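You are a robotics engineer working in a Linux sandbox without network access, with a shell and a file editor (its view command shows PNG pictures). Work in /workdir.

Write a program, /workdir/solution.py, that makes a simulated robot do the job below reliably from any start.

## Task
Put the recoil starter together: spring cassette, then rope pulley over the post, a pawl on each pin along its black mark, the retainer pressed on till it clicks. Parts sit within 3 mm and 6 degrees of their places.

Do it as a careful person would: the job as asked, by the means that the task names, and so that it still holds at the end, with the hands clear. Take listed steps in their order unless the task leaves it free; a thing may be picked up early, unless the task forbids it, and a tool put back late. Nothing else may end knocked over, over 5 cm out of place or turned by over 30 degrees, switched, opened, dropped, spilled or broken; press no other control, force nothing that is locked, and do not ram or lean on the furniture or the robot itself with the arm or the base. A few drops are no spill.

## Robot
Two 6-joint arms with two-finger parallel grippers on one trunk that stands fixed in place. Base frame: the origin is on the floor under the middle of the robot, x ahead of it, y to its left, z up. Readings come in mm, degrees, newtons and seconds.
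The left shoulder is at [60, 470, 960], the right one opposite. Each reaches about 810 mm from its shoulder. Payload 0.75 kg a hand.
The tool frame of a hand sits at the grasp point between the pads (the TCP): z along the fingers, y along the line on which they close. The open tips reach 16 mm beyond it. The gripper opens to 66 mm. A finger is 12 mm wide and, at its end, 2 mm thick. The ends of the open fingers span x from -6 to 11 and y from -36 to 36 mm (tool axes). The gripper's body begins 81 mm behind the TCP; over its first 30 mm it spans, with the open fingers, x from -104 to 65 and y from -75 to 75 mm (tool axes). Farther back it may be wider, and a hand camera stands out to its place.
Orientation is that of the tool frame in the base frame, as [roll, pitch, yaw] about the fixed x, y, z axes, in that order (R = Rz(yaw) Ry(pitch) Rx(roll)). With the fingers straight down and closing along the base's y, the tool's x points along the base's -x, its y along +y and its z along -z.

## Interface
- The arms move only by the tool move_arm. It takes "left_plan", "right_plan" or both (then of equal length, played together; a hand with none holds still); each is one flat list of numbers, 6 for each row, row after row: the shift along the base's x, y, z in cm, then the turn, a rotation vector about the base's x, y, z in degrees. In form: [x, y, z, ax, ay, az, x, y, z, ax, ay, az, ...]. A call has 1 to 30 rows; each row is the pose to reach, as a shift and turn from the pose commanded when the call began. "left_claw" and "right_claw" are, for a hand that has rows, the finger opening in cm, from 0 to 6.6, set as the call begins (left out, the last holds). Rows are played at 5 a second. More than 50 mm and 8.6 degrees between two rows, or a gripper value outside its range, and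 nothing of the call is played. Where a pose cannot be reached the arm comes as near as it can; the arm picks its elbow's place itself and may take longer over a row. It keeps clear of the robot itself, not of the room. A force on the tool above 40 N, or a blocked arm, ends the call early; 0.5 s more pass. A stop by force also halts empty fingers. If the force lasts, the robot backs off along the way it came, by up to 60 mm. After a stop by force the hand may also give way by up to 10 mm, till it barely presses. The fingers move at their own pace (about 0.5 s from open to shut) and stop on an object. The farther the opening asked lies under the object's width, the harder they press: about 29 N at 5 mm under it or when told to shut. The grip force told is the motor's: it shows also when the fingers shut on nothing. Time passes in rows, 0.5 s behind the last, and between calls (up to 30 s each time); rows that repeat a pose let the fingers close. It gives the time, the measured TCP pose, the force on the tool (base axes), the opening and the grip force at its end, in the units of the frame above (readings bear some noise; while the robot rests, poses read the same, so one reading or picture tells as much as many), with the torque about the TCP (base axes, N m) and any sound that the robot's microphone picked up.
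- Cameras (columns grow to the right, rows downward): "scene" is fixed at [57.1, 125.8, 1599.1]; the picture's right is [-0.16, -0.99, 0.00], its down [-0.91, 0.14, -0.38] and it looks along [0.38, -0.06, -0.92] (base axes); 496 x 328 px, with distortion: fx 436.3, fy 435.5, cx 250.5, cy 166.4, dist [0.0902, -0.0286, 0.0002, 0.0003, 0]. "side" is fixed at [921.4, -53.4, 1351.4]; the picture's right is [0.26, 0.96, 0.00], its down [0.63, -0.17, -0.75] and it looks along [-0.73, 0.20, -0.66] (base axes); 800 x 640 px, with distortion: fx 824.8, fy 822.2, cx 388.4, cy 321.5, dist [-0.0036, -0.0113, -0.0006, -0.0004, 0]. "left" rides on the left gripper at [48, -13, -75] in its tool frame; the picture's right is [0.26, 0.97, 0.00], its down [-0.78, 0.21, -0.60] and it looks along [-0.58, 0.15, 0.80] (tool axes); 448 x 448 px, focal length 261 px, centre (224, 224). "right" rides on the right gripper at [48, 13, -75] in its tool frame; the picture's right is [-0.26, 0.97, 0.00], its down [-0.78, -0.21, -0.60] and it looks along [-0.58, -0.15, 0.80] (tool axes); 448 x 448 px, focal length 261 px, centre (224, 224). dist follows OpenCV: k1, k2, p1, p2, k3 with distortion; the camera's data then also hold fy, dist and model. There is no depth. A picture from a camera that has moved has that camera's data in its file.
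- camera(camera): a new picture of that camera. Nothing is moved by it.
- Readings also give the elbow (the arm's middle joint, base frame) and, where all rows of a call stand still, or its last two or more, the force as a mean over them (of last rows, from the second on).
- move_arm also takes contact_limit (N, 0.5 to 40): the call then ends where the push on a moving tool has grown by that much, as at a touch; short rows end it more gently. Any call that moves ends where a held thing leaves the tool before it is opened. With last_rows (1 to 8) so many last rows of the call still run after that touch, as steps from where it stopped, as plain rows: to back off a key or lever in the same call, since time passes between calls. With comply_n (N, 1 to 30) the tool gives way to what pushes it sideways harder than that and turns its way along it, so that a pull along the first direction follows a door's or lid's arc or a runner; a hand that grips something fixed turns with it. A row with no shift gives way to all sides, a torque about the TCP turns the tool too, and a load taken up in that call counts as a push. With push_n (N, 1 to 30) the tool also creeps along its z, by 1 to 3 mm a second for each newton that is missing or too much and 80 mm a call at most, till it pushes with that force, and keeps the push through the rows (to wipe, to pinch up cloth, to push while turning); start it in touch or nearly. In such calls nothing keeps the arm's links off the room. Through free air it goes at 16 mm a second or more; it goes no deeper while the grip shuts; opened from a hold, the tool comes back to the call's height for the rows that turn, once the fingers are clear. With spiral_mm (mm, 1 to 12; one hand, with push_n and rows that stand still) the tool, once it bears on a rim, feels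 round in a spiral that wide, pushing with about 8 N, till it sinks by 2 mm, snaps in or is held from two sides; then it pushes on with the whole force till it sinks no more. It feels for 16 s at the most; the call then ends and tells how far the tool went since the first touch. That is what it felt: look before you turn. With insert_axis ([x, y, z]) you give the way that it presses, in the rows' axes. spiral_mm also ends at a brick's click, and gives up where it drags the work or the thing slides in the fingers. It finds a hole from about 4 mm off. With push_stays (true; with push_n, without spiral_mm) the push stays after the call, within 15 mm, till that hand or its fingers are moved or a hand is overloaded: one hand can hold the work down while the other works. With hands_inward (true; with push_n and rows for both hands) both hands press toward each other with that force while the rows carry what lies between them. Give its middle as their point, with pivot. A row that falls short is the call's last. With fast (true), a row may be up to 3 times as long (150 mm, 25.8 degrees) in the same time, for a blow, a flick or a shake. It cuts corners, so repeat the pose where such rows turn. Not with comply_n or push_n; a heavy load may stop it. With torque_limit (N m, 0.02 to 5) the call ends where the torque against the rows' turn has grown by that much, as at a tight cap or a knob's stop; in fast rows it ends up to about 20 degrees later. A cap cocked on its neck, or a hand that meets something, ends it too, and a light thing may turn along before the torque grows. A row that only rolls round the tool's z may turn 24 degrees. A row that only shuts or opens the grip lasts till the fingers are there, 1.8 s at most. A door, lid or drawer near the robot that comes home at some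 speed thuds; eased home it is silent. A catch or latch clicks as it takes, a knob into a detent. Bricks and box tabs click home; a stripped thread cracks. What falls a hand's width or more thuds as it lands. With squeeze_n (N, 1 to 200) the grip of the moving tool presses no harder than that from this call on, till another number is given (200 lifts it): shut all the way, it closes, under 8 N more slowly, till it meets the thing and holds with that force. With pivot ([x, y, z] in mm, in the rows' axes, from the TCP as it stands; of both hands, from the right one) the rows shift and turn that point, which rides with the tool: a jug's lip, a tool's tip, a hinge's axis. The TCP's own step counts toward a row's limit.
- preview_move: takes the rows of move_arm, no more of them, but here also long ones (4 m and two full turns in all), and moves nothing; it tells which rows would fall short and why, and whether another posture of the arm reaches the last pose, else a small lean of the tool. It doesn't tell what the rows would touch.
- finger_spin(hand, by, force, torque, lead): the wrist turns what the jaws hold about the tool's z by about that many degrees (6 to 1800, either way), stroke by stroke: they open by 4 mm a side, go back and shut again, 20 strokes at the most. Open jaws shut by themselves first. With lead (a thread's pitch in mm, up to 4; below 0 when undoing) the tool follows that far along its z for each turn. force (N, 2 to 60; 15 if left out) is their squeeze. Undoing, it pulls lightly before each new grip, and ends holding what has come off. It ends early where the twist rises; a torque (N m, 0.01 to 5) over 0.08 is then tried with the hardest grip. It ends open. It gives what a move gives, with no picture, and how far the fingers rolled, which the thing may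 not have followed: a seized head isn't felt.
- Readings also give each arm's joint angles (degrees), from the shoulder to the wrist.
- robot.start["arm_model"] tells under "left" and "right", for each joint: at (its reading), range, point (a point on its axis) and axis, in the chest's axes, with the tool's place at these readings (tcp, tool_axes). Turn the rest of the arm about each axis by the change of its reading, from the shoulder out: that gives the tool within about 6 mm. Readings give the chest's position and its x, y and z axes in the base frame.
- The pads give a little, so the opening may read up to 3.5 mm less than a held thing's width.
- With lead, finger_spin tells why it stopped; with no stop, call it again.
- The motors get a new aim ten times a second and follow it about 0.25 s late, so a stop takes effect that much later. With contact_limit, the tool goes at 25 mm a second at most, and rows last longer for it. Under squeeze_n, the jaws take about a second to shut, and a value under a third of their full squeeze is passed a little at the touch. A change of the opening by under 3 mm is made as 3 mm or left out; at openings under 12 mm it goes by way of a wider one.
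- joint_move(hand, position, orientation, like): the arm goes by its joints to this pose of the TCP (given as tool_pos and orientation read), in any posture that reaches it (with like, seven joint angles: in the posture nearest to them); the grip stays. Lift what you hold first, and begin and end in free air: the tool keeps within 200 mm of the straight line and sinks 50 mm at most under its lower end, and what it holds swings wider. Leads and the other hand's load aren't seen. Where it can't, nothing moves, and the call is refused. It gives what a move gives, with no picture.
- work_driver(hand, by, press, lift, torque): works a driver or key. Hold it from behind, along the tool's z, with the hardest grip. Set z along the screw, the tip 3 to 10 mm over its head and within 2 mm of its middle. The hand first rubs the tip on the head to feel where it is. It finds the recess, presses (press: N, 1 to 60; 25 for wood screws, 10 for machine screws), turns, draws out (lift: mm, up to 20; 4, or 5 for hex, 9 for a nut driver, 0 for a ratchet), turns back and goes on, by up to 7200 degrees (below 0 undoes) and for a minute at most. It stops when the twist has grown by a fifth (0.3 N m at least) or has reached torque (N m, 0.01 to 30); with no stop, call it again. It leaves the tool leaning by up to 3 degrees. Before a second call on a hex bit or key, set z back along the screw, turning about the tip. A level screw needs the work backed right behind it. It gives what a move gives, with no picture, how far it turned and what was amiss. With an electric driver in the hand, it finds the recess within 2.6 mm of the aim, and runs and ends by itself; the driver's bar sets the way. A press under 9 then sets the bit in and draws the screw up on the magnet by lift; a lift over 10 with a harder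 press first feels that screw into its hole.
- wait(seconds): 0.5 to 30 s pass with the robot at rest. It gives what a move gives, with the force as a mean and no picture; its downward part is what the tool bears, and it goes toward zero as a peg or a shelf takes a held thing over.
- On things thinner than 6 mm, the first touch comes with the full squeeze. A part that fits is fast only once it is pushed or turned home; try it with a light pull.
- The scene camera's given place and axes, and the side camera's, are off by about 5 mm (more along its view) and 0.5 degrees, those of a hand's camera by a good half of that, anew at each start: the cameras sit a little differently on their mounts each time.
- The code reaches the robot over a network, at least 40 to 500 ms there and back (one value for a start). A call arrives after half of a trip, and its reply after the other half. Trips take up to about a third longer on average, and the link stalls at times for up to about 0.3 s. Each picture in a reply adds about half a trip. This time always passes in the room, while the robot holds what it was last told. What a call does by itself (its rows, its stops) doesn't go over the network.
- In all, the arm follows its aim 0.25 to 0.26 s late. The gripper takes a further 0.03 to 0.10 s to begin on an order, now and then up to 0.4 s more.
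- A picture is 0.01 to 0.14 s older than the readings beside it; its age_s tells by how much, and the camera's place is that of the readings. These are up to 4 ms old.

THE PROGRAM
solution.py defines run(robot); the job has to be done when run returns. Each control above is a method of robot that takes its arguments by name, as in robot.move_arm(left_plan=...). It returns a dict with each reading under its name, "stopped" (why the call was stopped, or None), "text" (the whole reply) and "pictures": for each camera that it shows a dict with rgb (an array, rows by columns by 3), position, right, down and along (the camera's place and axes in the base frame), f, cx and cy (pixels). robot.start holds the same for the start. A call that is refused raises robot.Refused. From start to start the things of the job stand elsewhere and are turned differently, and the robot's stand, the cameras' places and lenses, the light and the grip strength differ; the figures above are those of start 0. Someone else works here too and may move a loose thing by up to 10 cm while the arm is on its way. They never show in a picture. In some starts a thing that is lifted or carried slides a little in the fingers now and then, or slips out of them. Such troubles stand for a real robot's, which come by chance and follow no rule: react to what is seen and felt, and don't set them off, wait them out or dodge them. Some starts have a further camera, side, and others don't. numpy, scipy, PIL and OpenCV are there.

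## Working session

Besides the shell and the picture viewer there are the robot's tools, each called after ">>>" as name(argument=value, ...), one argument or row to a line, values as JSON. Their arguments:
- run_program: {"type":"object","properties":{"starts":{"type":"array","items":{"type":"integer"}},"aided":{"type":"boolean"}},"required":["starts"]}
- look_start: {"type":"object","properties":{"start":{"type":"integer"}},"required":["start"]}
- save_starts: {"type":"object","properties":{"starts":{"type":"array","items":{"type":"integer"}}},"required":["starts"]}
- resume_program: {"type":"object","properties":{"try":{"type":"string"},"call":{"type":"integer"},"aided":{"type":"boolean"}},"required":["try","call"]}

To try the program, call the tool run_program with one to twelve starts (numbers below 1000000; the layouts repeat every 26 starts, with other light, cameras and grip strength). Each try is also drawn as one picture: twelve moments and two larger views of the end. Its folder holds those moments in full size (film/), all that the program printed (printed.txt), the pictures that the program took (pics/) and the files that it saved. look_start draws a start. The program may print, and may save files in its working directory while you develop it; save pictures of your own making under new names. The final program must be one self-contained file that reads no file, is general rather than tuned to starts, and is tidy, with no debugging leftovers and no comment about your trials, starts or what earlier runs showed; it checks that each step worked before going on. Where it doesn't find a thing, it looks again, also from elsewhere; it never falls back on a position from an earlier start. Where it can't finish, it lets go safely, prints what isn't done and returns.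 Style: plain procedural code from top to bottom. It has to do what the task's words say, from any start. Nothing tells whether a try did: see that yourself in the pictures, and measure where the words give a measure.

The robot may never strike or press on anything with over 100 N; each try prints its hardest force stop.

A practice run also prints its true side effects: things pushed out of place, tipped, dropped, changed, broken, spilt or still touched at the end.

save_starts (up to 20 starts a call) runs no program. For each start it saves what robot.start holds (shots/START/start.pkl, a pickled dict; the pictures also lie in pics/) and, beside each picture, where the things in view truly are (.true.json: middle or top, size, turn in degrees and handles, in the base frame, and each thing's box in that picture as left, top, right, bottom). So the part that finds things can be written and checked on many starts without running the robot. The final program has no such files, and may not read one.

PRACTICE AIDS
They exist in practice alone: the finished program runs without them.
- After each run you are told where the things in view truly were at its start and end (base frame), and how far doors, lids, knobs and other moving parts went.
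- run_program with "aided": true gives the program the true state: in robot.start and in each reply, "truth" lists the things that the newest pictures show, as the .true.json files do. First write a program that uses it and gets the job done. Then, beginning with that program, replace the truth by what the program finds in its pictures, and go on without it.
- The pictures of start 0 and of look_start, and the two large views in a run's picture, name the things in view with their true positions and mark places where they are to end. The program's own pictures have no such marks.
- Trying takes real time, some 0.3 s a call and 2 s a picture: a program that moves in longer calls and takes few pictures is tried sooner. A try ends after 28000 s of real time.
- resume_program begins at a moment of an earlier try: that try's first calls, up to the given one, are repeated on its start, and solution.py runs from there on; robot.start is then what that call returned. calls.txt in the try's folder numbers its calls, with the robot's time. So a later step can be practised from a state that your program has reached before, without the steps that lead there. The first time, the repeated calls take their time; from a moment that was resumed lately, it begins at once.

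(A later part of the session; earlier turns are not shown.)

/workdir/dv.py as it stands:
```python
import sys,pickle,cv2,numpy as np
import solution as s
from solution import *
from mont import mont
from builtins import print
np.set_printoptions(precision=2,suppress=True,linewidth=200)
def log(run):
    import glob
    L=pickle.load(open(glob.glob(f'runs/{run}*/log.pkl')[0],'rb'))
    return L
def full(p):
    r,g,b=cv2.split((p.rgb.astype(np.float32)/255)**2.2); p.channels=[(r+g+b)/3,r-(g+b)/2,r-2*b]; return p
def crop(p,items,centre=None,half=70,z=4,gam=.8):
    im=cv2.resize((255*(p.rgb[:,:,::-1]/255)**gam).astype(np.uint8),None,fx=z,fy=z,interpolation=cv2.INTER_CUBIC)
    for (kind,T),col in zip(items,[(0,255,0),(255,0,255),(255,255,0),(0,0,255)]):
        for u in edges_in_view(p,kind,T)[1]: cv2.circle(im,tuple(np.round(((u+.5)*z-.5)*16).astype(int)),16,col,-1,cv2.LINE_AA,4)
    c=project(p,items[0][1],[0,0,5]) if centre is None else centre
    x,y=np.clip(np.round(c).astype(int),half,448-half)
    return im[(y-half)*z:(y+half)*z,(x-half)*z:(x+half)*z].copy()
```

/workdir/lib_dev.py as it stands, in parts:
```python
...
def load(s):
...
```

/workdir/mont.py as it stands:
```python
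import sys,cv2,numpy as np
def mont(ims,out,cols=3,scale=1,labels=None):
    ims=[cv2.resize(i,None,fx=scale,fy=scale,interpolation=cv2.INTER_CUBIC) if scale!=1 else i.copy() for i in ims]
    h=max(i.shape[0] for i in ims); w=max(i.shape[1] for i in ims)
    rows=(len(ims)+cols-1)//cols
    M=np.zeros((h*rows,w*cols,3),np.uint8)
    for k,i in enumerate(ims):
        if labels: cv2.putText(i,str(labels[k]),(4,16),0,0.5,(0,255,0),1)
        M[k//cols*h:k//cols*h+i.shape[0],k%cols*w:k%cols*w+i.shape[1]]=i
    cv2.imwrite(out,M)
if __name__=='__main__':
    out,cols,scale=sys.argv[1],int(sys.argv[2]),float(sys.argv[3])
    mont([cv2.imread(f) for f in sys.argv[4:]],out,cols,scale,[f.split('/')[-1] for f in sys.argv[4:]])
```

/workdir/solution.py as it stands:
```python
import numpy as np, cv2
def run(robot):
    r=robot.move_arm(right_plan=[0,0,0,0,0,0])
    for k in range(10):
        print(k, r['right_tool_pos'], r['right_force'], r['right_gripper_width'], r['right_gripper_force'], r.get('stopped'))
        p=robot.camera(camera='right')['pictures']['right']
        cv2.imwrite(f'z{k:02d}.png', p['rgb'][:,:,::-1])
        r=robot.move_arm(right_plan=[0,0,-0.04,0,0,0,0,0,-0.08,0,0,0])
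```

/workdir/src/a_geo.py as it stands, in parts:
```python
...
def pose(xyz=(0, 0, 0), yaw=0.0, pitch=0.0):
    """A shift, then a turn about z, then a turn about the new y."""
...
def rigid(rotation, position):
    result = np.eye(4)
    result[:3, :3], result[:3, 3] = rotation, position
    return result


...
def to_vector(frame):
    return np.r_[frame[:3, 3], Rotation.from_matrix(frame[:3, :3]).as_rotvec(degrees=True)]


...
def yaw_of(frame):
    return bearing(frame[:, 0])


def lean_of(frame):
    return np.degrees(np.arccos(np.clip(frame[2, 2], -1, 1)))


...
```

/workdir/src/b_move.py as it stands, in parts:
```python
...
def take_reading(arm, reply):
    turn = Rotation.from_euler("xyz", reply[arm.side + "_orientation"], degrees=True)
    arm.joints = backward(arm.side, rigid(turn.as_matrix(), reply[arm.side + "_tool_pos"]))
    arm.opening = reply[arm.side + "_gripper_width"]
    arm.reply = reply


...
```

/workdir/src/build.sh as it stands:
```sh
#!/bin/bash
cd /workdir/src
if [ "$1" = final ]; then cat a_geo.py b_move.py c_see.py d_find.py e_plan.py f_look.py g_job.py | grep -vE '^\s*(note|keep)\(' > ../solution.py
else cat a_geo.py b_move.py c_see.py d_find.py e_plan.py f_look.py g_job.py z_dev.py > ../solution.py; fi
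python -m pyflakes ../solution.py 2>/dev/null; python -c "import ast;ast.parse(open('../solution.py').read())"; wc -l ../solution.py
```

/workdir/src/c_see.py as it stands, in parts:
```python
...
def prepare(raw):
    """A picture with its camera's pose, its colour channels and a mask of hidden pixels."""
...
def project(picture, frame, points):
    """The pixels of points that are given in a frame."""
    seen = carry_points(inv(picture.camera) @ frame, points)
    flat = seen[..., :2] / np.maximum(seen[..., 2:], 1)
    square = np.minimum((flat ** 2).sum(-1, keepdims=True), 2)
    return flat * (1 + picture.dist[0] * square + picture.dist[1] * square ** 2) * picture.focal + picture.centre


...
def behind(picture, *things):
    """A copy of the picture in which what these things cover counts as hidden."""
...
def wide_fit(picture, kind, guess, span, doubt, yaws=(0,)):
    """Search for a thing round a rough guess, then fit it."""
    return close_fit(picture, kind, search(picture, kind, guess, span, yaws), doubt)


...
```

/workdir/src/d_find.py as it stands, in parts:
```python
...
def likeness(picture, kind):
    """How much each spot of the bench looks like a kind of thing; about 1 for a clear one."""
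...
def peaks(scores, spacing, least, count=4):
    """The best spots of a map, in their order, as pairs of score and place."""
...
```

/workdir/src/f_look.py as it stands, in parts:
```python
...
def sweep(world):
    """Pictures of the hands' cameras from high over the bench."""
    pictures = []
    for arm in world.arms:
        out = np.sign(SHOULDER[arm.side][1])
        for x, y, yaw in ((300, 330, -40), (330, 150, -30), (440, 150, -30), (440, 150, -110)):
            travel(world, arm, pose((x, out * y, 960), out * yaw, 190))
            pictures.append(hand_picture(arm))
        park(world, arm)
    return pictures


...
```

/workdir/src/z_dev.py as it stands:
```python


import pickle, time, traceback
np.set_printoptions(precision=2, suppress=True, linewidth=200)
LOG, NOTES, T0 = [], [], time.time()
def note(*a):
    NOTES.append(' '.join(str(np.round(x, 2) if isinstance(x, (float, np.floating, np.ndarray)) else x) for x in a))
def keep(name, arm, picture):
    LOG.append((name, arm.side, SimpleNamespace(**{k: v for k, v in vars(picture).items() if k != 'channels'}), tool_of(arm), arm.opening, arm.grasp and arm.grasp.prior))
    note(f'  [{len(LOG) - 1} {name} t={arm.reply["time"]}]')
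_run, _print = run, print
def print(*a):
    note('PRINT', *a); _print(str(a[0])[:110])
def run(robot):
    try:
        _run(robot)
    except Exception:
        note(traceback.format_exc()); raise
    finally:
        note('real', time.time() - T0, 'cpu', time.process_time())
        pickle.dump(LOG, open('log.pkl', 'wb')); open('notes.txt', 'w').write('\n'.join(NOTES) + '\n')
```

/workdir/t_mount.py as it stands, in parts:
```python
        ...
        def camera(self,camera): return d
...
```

View /workdir/pics/m.png

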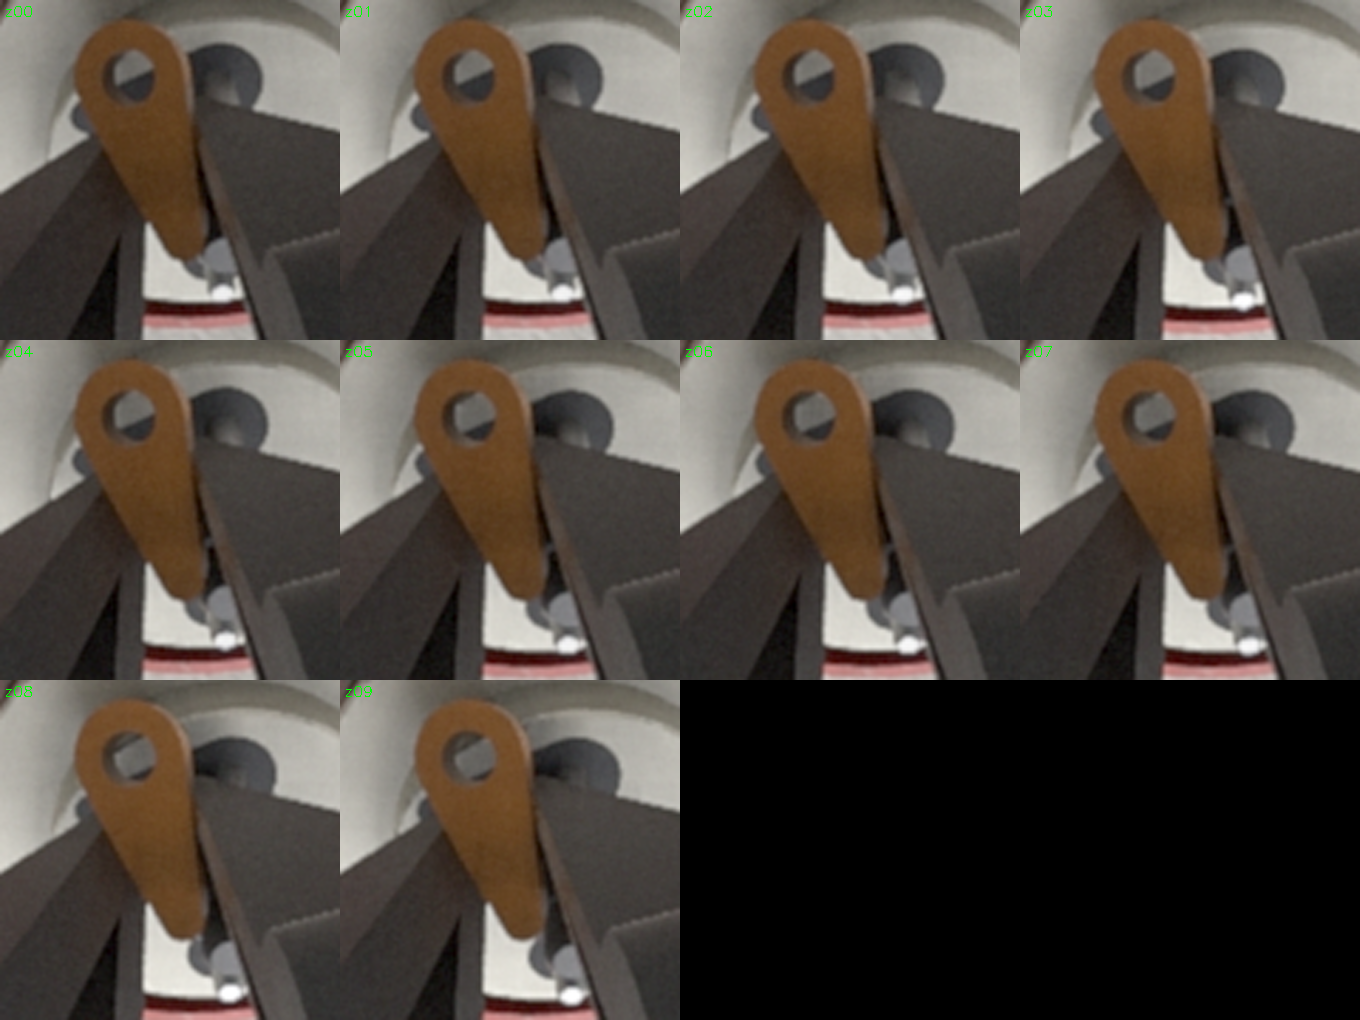

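```bash
cd /workdir && grep -E '^(  held|PLAN|  LOWERED|  CHECK|  width|  grip|PRINT)' runs/015_start3/notes.txt | cut -c1-150 | head -32; echo;  grep -E '^(  held|PLAN|  LOWERED|  CHECK|  width|  grip|PRINT|  yaw)' runs/015_start9/notes.txt | cut -c1-150 | head -70
```

```text
PLAN cassette 4.43 left tilt 25 w 54.4 seat [0. 0.] [-46.79  50.72  81.94   3.49  21.91   0.73]
  grip at [ 0.09  1.91 -0.19  0.68  0.11  0.3 ]
  width 53.7
  held 0.9 [ 0.13 -0.4   0.42 -0.54  0.3  -0.  ] loose 0.9 [ 0.12 -0.4   0.42 -0.55  0.3  -0.02]
  held 0.9 [ 0.17 -0.44  0.37 -0.55  0.31 -0.  ] loose 0.9 [ 0.17 -0.44  0.37 -0.56  0.31 -0.01]
  held 0.9 [ 0.16 -0.43  0.37 -0.49  0.46 -0.  ] loose 0.9 [ 0.16 -0.43  0.37 -0.5   0.46 -0.01]
  LOWERED cassette 0.39
  CHECK cassette 0.84 [-0.36 -0.48  0.27  0.01 -0.02  0.  ]
PLAN pulley 1.54 right tilt -10 w 52.0 seat [0. 0.] [64.97 59.48 57.53  6.07 69.2  59.71]
  grip at [ 0.68  0.17 -0.47 -0.05 -0.1   0.13]
  width 53.0
  held 0.85 [ 0.46 -0.38 -0.2  -0.24 -0.12  0.69] loose 0.85 [ 0.47 -0.4  -0.23 -0.28 -0.14  0.68]
  held 0.84 [ 0.43 -0.27 -0.11 -0.02 -0.06  0.71] loose 0.84 [ 0.44 -0.27 -0.11 -0.02 -0.07  0.71]
  held 0.85 [ 0.44 -0.26 -0.09 -0.02 -0.06  0.72] loose 0.85 [ 0.44 -0.27 -0.09 -0.02 -0.07  0.72]
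  LOWERED pulley 0.93
  CHECK pulley 0.89 [ 0.77  0.19  0.68 -0.18 -0.06 -0.02]
PLAN pawl 2.33 left tilt -15 w 25.6 seat [17.  0.] [-48.65  62.05  56.19  -5.07  74.99 -18.99]
  grip at [-1.88  1.74 -1.78  0.42  0.27 -0.28]
  width 25.8
  held 0.92 [ 0.09 -1.31  0.71  0.03 -0.06 -0.24] loose 1.0 [-0.22 -1.04  2.22 -0.72  1.34 -0.56]
  held 0.5 [ 0.08 -1.34  0.29  0.1   0.12  4.51] loose 0.6 [  0.06  -1.32   0.09   1.12   0.8  -25.75]
PRINT pawl: the housing is not where it was
PRINT pawl: the left arm was stopped: stopped in row 4 (left hand): the held thing left the tool; the commanded pose is now the measured one
PLAN pawl 1.63 right tilt 10 w 25.6 seat [-17.   0.] [ 65.57  64.93  48.83 -13.1   62.5   65.67]
  grip at [ 0.03  1.05 -0.58  0.17 -0.14  0.06]
  width 25.8
  held 0.98 [-0.25 -0.55  0.11 -0.39 -0.01  0.37] loose 0.98 [-0.29 -0.66  0.22 -0.62  0.26  0.6 ]
  held 1.0 [-0.23 -0.37 -0.19 -0.36 -0.03  0.22] loose 1.0 [-0.23 -0.35 -0.26 -0.53 -0.03  0.24]
  held 0.98 [-0.22 -0.37 -0.17 -0.31 -0.02  0.25] loose 0.98 [-0.23 -0.36 -0.23 -0.49  0.04  0.3 ]
  held 1.0 [-0.2  -0.29 -0.29 -0.27 -0.12  0.17] loose 1.0 [-0.15 -0.16 -0.48 -0.37 -0.38 -0.  ]
  LOWERED pawl -1.08
PRINT pawl: the pawl has slipped out of the fingers

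PLAN cassette 0.59 left tilt -5 w 54.4 seat [0. 0.] [-25.46  42.1   96.49   7.53  45.89  44.89]
  grip at [ 1.64 -1.04  0.15 -0.23 -0.46  0.1 ]
  width 54.0
  held 0.91 [-0.33  0.76  0.27  0.01  0.3   0.  ] loose 0.45 [ 4.99  4.07  0.54  1.93 -0.92 -0.01]
  held 0.98 [-0.33  0.8   0.25  0.07  0.23  0.  ] loose 0.99 [-0.33  0.8   0.26  0.1   0.23  0.02]
  held 0.99 [-0.32  0.8   0.24  0.09  0.19  0.  ] loose 0.99 [-0.32  0.8   0.25  0.11  0.2   0.02]
  held 0.97 [-0.32  0.8   0.25  0.11  0.22  0.  ] loose 0.97 [-0.34  0.82  0.28  0.14  0.29  0.02]
  LOWERED cassette 0.34
  CHECK cassette 0.92 [ 0.23  0.14  0.48 -0.28  0.03  0.  ]
PLAN pulley 0.38 left tilt -5 w 52.0 seat [0. 0.] [-39.75  35.74 106.79  -0.47  43.3  -18.79]
  grip at [-0.04 -0.59 -0.08  0.05  0.11  0.16]
  width 52.8
  held 0.87 [-0.67 -0.18  0.01 -0.16  0.02 -0.07] loose 0.86 [-0.67 -0.18  0.01 -0.17  0.03 -0.08]
  held 0.93 [-0.73 -0.17 -0.01 -0.14  0.09 -0.08] loose 0.93 [-0.74 -0.18 -0.01 -0.15  0.1  -0.08]
  held 0.93 [-0.73 -0.17  0.   -0.13  0.1  -0.07] loose 0.93 [-0.74 -0.17  0.   -0.14  0.1  -0.07]
  LOWERED pulley 0.74
  CHECK pulley 0.91 [ 0.44 -0.45  0.72  0.05  0.03  0.04]
PLAN pawl 0.58 left tilt -5 w 25.6 seat [-17.   0.] [-48.77  50.29  78.68  -3.31  54.75 -57.61]
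  grip at [-0.63  0.63  0.07  0.33  0.37 -0.17]
  width 26.0
  held 0.89 [-0.05 -0.22  0.29 -0.51 -0.11  0.14] loose 0.9 [-0.07 -0.33  0.46 -0.84  0.25  0.33]
  held 0.98 [-0.09 -0.17  0.14 -0.27 -0.1   0.29] loose 0.98 [-0.07 -0.21  0.22 -0.36 -0.14  0.27]
  held 1.0 [-0.18 -0.06 -0.08 -0.11  0.07  0.15] loose 1.0 [-0.32 -0.14  0.01 -0.4   1.12  0.58]
  held 1.0 [-0.18 -0.06 -0.06 -0.07  0.08  0.18] loose 1.0 [-0.28 -0.13  0.03 -0.28  0.89  0.5 ]
  held 1.0 [-0.18 -0.05 -0.1  -0.11  0.08  0.17] loose 1.0 [-0.35 -0.13 -0.01 -0.46  1.28  0.68]
  held 1.0 [-0.18 -0.06 -0.05 -0.07  0.07  0.11] loose 1.0 [-0.27 -0.11  0.01 -0.26  0.77  0.38]
  LOWERED pawl -1.24
  held 0.98 [-0.15  0.03 -0.16  0.27 -0.02  0.01] loose 0.98 [-0.13  0.15 -0.38  0.56 -0.48 -0.13]
  yaw error 0.59
  CHECK pawl 1.0 [ 0.07  0.09 -1.09 -0.21  0.09 -0.76]
PLAN pawl 66.65 right tilt -35 w 25.6 relay [500.  20.] [ 35.73  65.94  53.99  33.07  33.89 124.48]
  grip at [-2.24 -0.91 -7.26 -0.93  0.82 -0.1 ]
  width 25.6
  held 0.82 [0.38 0.1  0.04 0.   0.   0.31] loose 0.83 [ 0.14  0.64 -1.84  1.28 -0.94  0.38]
PLAN pawl 1.43 left tilt 15 w 10.5 relay [440. 240.] [-45.61  65.3   47.91  -7.61  55.48  36.04]
  grip at [ 1.5  -1.6  -0.18 -0.24 -0.28  0.12]
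  width 10.8
  held 0.98 [ 0.05 -0.02  0.17 -0.06  0.48  1.5 ] loose 0.98 [-0.22 -0.12  0.43 -0.4   0.8   1.58]
PLAN pawl 1.95 left tilt 0 w 25.6 seat [17.  0.] [-31.52  44.05  92.17   2.1   44.88  78.53]
  grip at [-0.66  0.78 -0.57  0.46  0.28 -0.08]
  width 26.0
  held 0.88 [-0.11 -0.18  0.7   0.64 -0.03 -0.02] loose 0.86 [-0.16  0.08  1.17  0.86  0.14 -0.23]
  held 0.98 [-0.13 -0.2   0.68  0.31 -0.2  -0.04] loose 0.98 [-0.19 -0.02  1.04  0.38  0.03 -0.21]
  held 0.98 [-0.11 -0.34  0.41  0.21 -0.17 -0.06] loose 1.0 [-0.09 -0.31  0.48  0.25 -0.35  0.02]
  LOWERED pawl -1.15
  held 1.0 [-0.07 -0.32  0.46  0.03 -0.26 -0.16] loose 1.0 [-0.05 -0.26  0.6  -0.04 -0.56 -0.05]
  yaw error -0.54
  CHECK pawl 0.99 [ 0.3  -1.32 -1.37 -0.4  -0.09  0.38]
PLAN retainer 0.35 left tilt 0 w 20.5 seat [0. 0.] [-22.82  27.95 130.05   2.1   23.11   6.51]
  grip at [ 0.12  0.16 -0.49 -0.06  0.16  0.24]
  width 20.8
  held 0.68 [ 0.15 -0.27  0.04 -0.08 -0.83  0.  ] loose 0.71 [ 0.21 -0.23  0.    0.18 -1.21 -0.  ]
  held 0.73 [-0.11 -0.07  0.76  0.48 -0.39  0.  ] loose 0.71 [-0.13 -0.05  0.82  0.63 -0.41  0.  ]
  held 0.78 [-0.1  -0.11  0.72  0.26 -0.32  0.  ] loose 0.49 [-5.28  0.84 -0.72  0.82 -0.27 -0.  ]
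  held 0.8 [-0.07 -0.12  0.72  0.2  -0.45  0.  ] loose 0.82 [-0.09 -0.1   0.79  0.29 -0.48  0.01]
  LOWERED retainer 1.53
  CHECK retainer 0.48 [-3.92  0.17  0.55  0.26 -0.63  0.  ]
PRINT retainer: the retainer does not lie at its place
PLAN retainer 0.35 left tilt 0 w 20.5 seat [0. 0.] [-38.96  51.22  65.28   2.1   64.62   6.97]
PRINT retainer: the retainer is not where it was
PRINT retainer: the retainer is not to be found
PRINT retainer: the retainer is not to be found
PRINT retainer: the retainer is not to be found
PRINT retainer: the retainer is not to be found
PRINT Not done: retainer
```

```bash
cd /workdir && cat > v5.py <<'E'
from dv import *
ims=[]
for st in range(26):
    d=pickle.load(open(f'shots/{st}/start.pkl','rb'))
    if 'side' not in d['pictures']: continue
    p=prepare(d['pictures']['side'])
    for side in ('left','right'):
        T=rigid(Rotation.from_euler('xyz',d[side+'_orientation'],degrees=True).as_matrix(),d[side+'_tool_pos'])
        c=project(p,T,[0,0,-20]); dist=norm(p.camera[:3,3]-T[:3,3]); v=(inv(T)@p.camera)[:3,3]
        if 70<c[0]<730 and 70<c[1]<570:
            x,y=c.astype(int); im=cv2.resize((255*(p.rgb[y-65:y+65,x-65:x+65,::-1]/255)**.5).astype(np.uint8),None,fx=3.4,fy=3.4,interpolation=cv2.INTER_CUBIC)
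            cv2.putText(im,f'{st} {side} {dist:.0f} {v.round()}',(5,15),0,.5,(0,255,255),1)
            ims.append((dist+abs(v[1]),im))
ims.sort(key=lambda a:a[0]); mont([i for _,i in ims[:6]],'pics/m.png',3)
E
python v5.py
```

```text
Traceback (most recent call last):
  File "/workdir/v5.py", line 6, in <module>
    p=prepare(d['pictures']['side'])
      ^^^^^^^
NameError: name 'prepare' is not defined
```

View /workdir/pics/m.png

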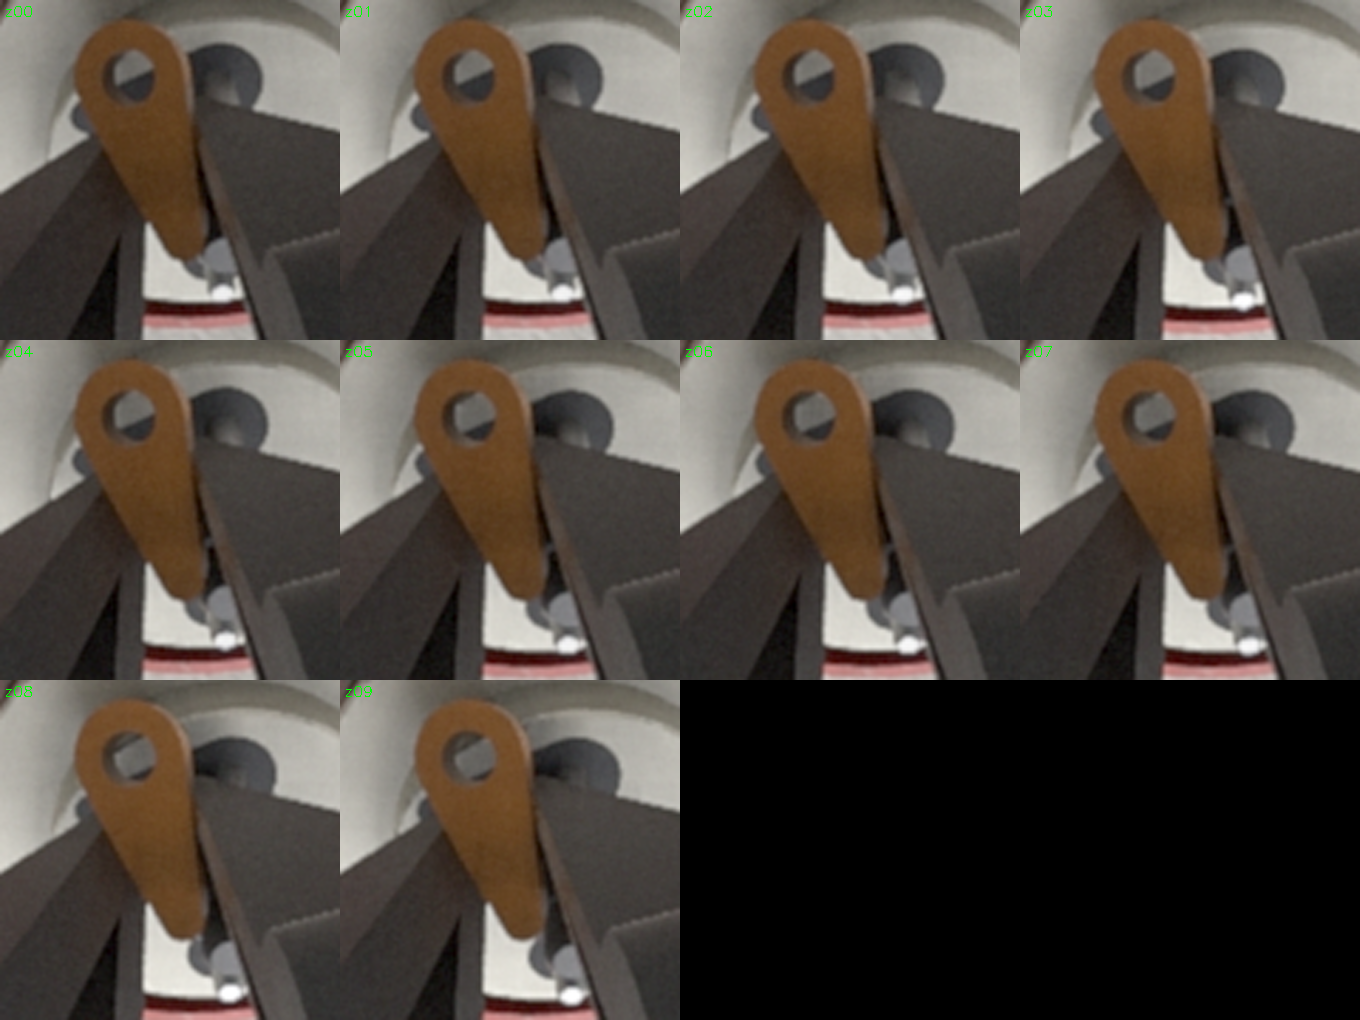

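```bash
cd /workdir && src/build.sh && python v5.py
```

```text
1423 ../solution.py
```

View /workdir/pics/m.png

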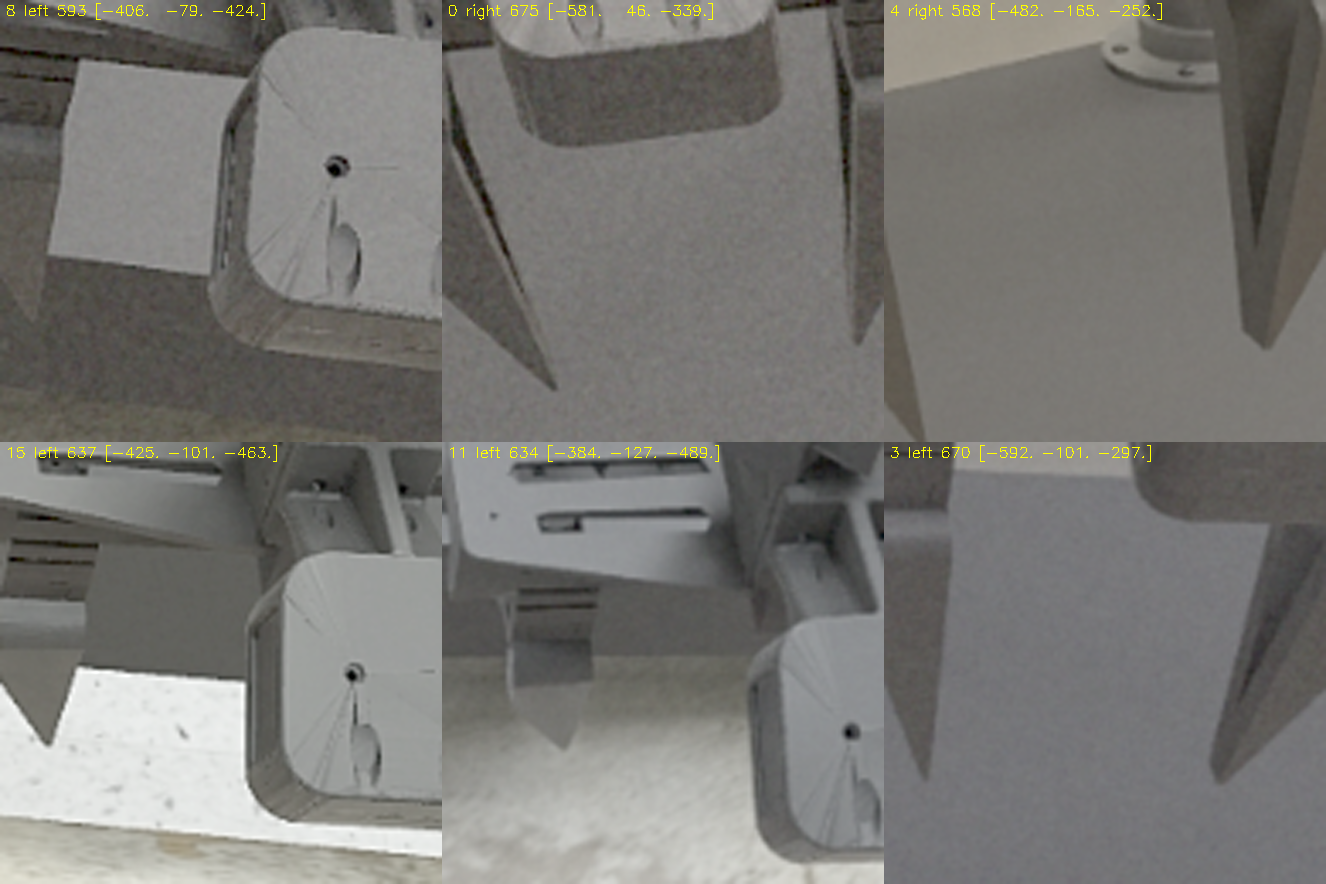

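```bash
cd /workdir && cat > v6.py <<'E'
from dv import *
L=log('015_start3'); ims=[]
for i in (26,40,50):
    name,side,p,tool,op,prior=L[i]; p=full(p)
    known=pose((392,-85,699),-175)
    sc=likeness(p,'housing'); print(peaks(sc,60,.3,2))
    for span in (14,30):
        f,q=wide_fit(behind(p,('pulley',known@pose((0,0,14)))),'housing',known,span,(8,8,1,.5,.5,5),range(-6,9,3)); print(i,span,q,f[:3,3],yaw_of(f))
    g=f
    f,q=wide_fit(behind(p,('pulley',g@pose((0,0,14)))),'housing',g,14,(8,8,3,2,2,5),range(-6,9,3)); print(i,'free',q,to_vector(f)[:3],yaw_of(f),lean_of(f))
    ims.append(crop(p,[('housing',f)],half=140,z=2))
L=log('015_start9'); 
for i,e in enumerate(L):
    if e[0] in('after_retainer',):
        name,side,p,tool,op,prior=e; p=full(p); print(i,tool[:3,3])
        ims.append(crop(p,[],centre=np.array([224,224]),half=140,z=2))
mont(ims,'pics/m.png',2)
E
python v6.py
```

```text
[(np.float32(0.7349852), array([396., -82.]))]
26 14 0.6521739130434783 [395.49 -83.48 699.69] -174.8582435729009
26 30 0.644927536231884 [395.49 -83.48 699.71] -174.86162535966682
26 free 0.6949152542372882 [395.51 -83.48 699.72] -174.88584126154652 0.6727257635459779
[(np.float32(0.78327817), array([392., -80.]))]
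40 14 0.7089552238805971 [391.78 -82.41 699.84] -174.15135077580433
40 30 0.7142857142857143 [391.77 -82.39 699.84] -174.16386833072747
40 free 0.7686567164179104 [391.79 -82.4  699.9 ] -174.17561829266745 0.5432913104393599
[(np.float32(0.83711934), array([392., -88.]))]
50 14 0.8581560283687943 [391.1  -81.68 699.74] -174.25485058155363
50 30 0.85 [391.09 -81.69 699.74] -174.26214993883943
50 free 0.8785714285714286 [391.11 -81.53 699.79] -174.2330828372141 0.38421069867359203
57 [480.75 129.98 785.43]
```

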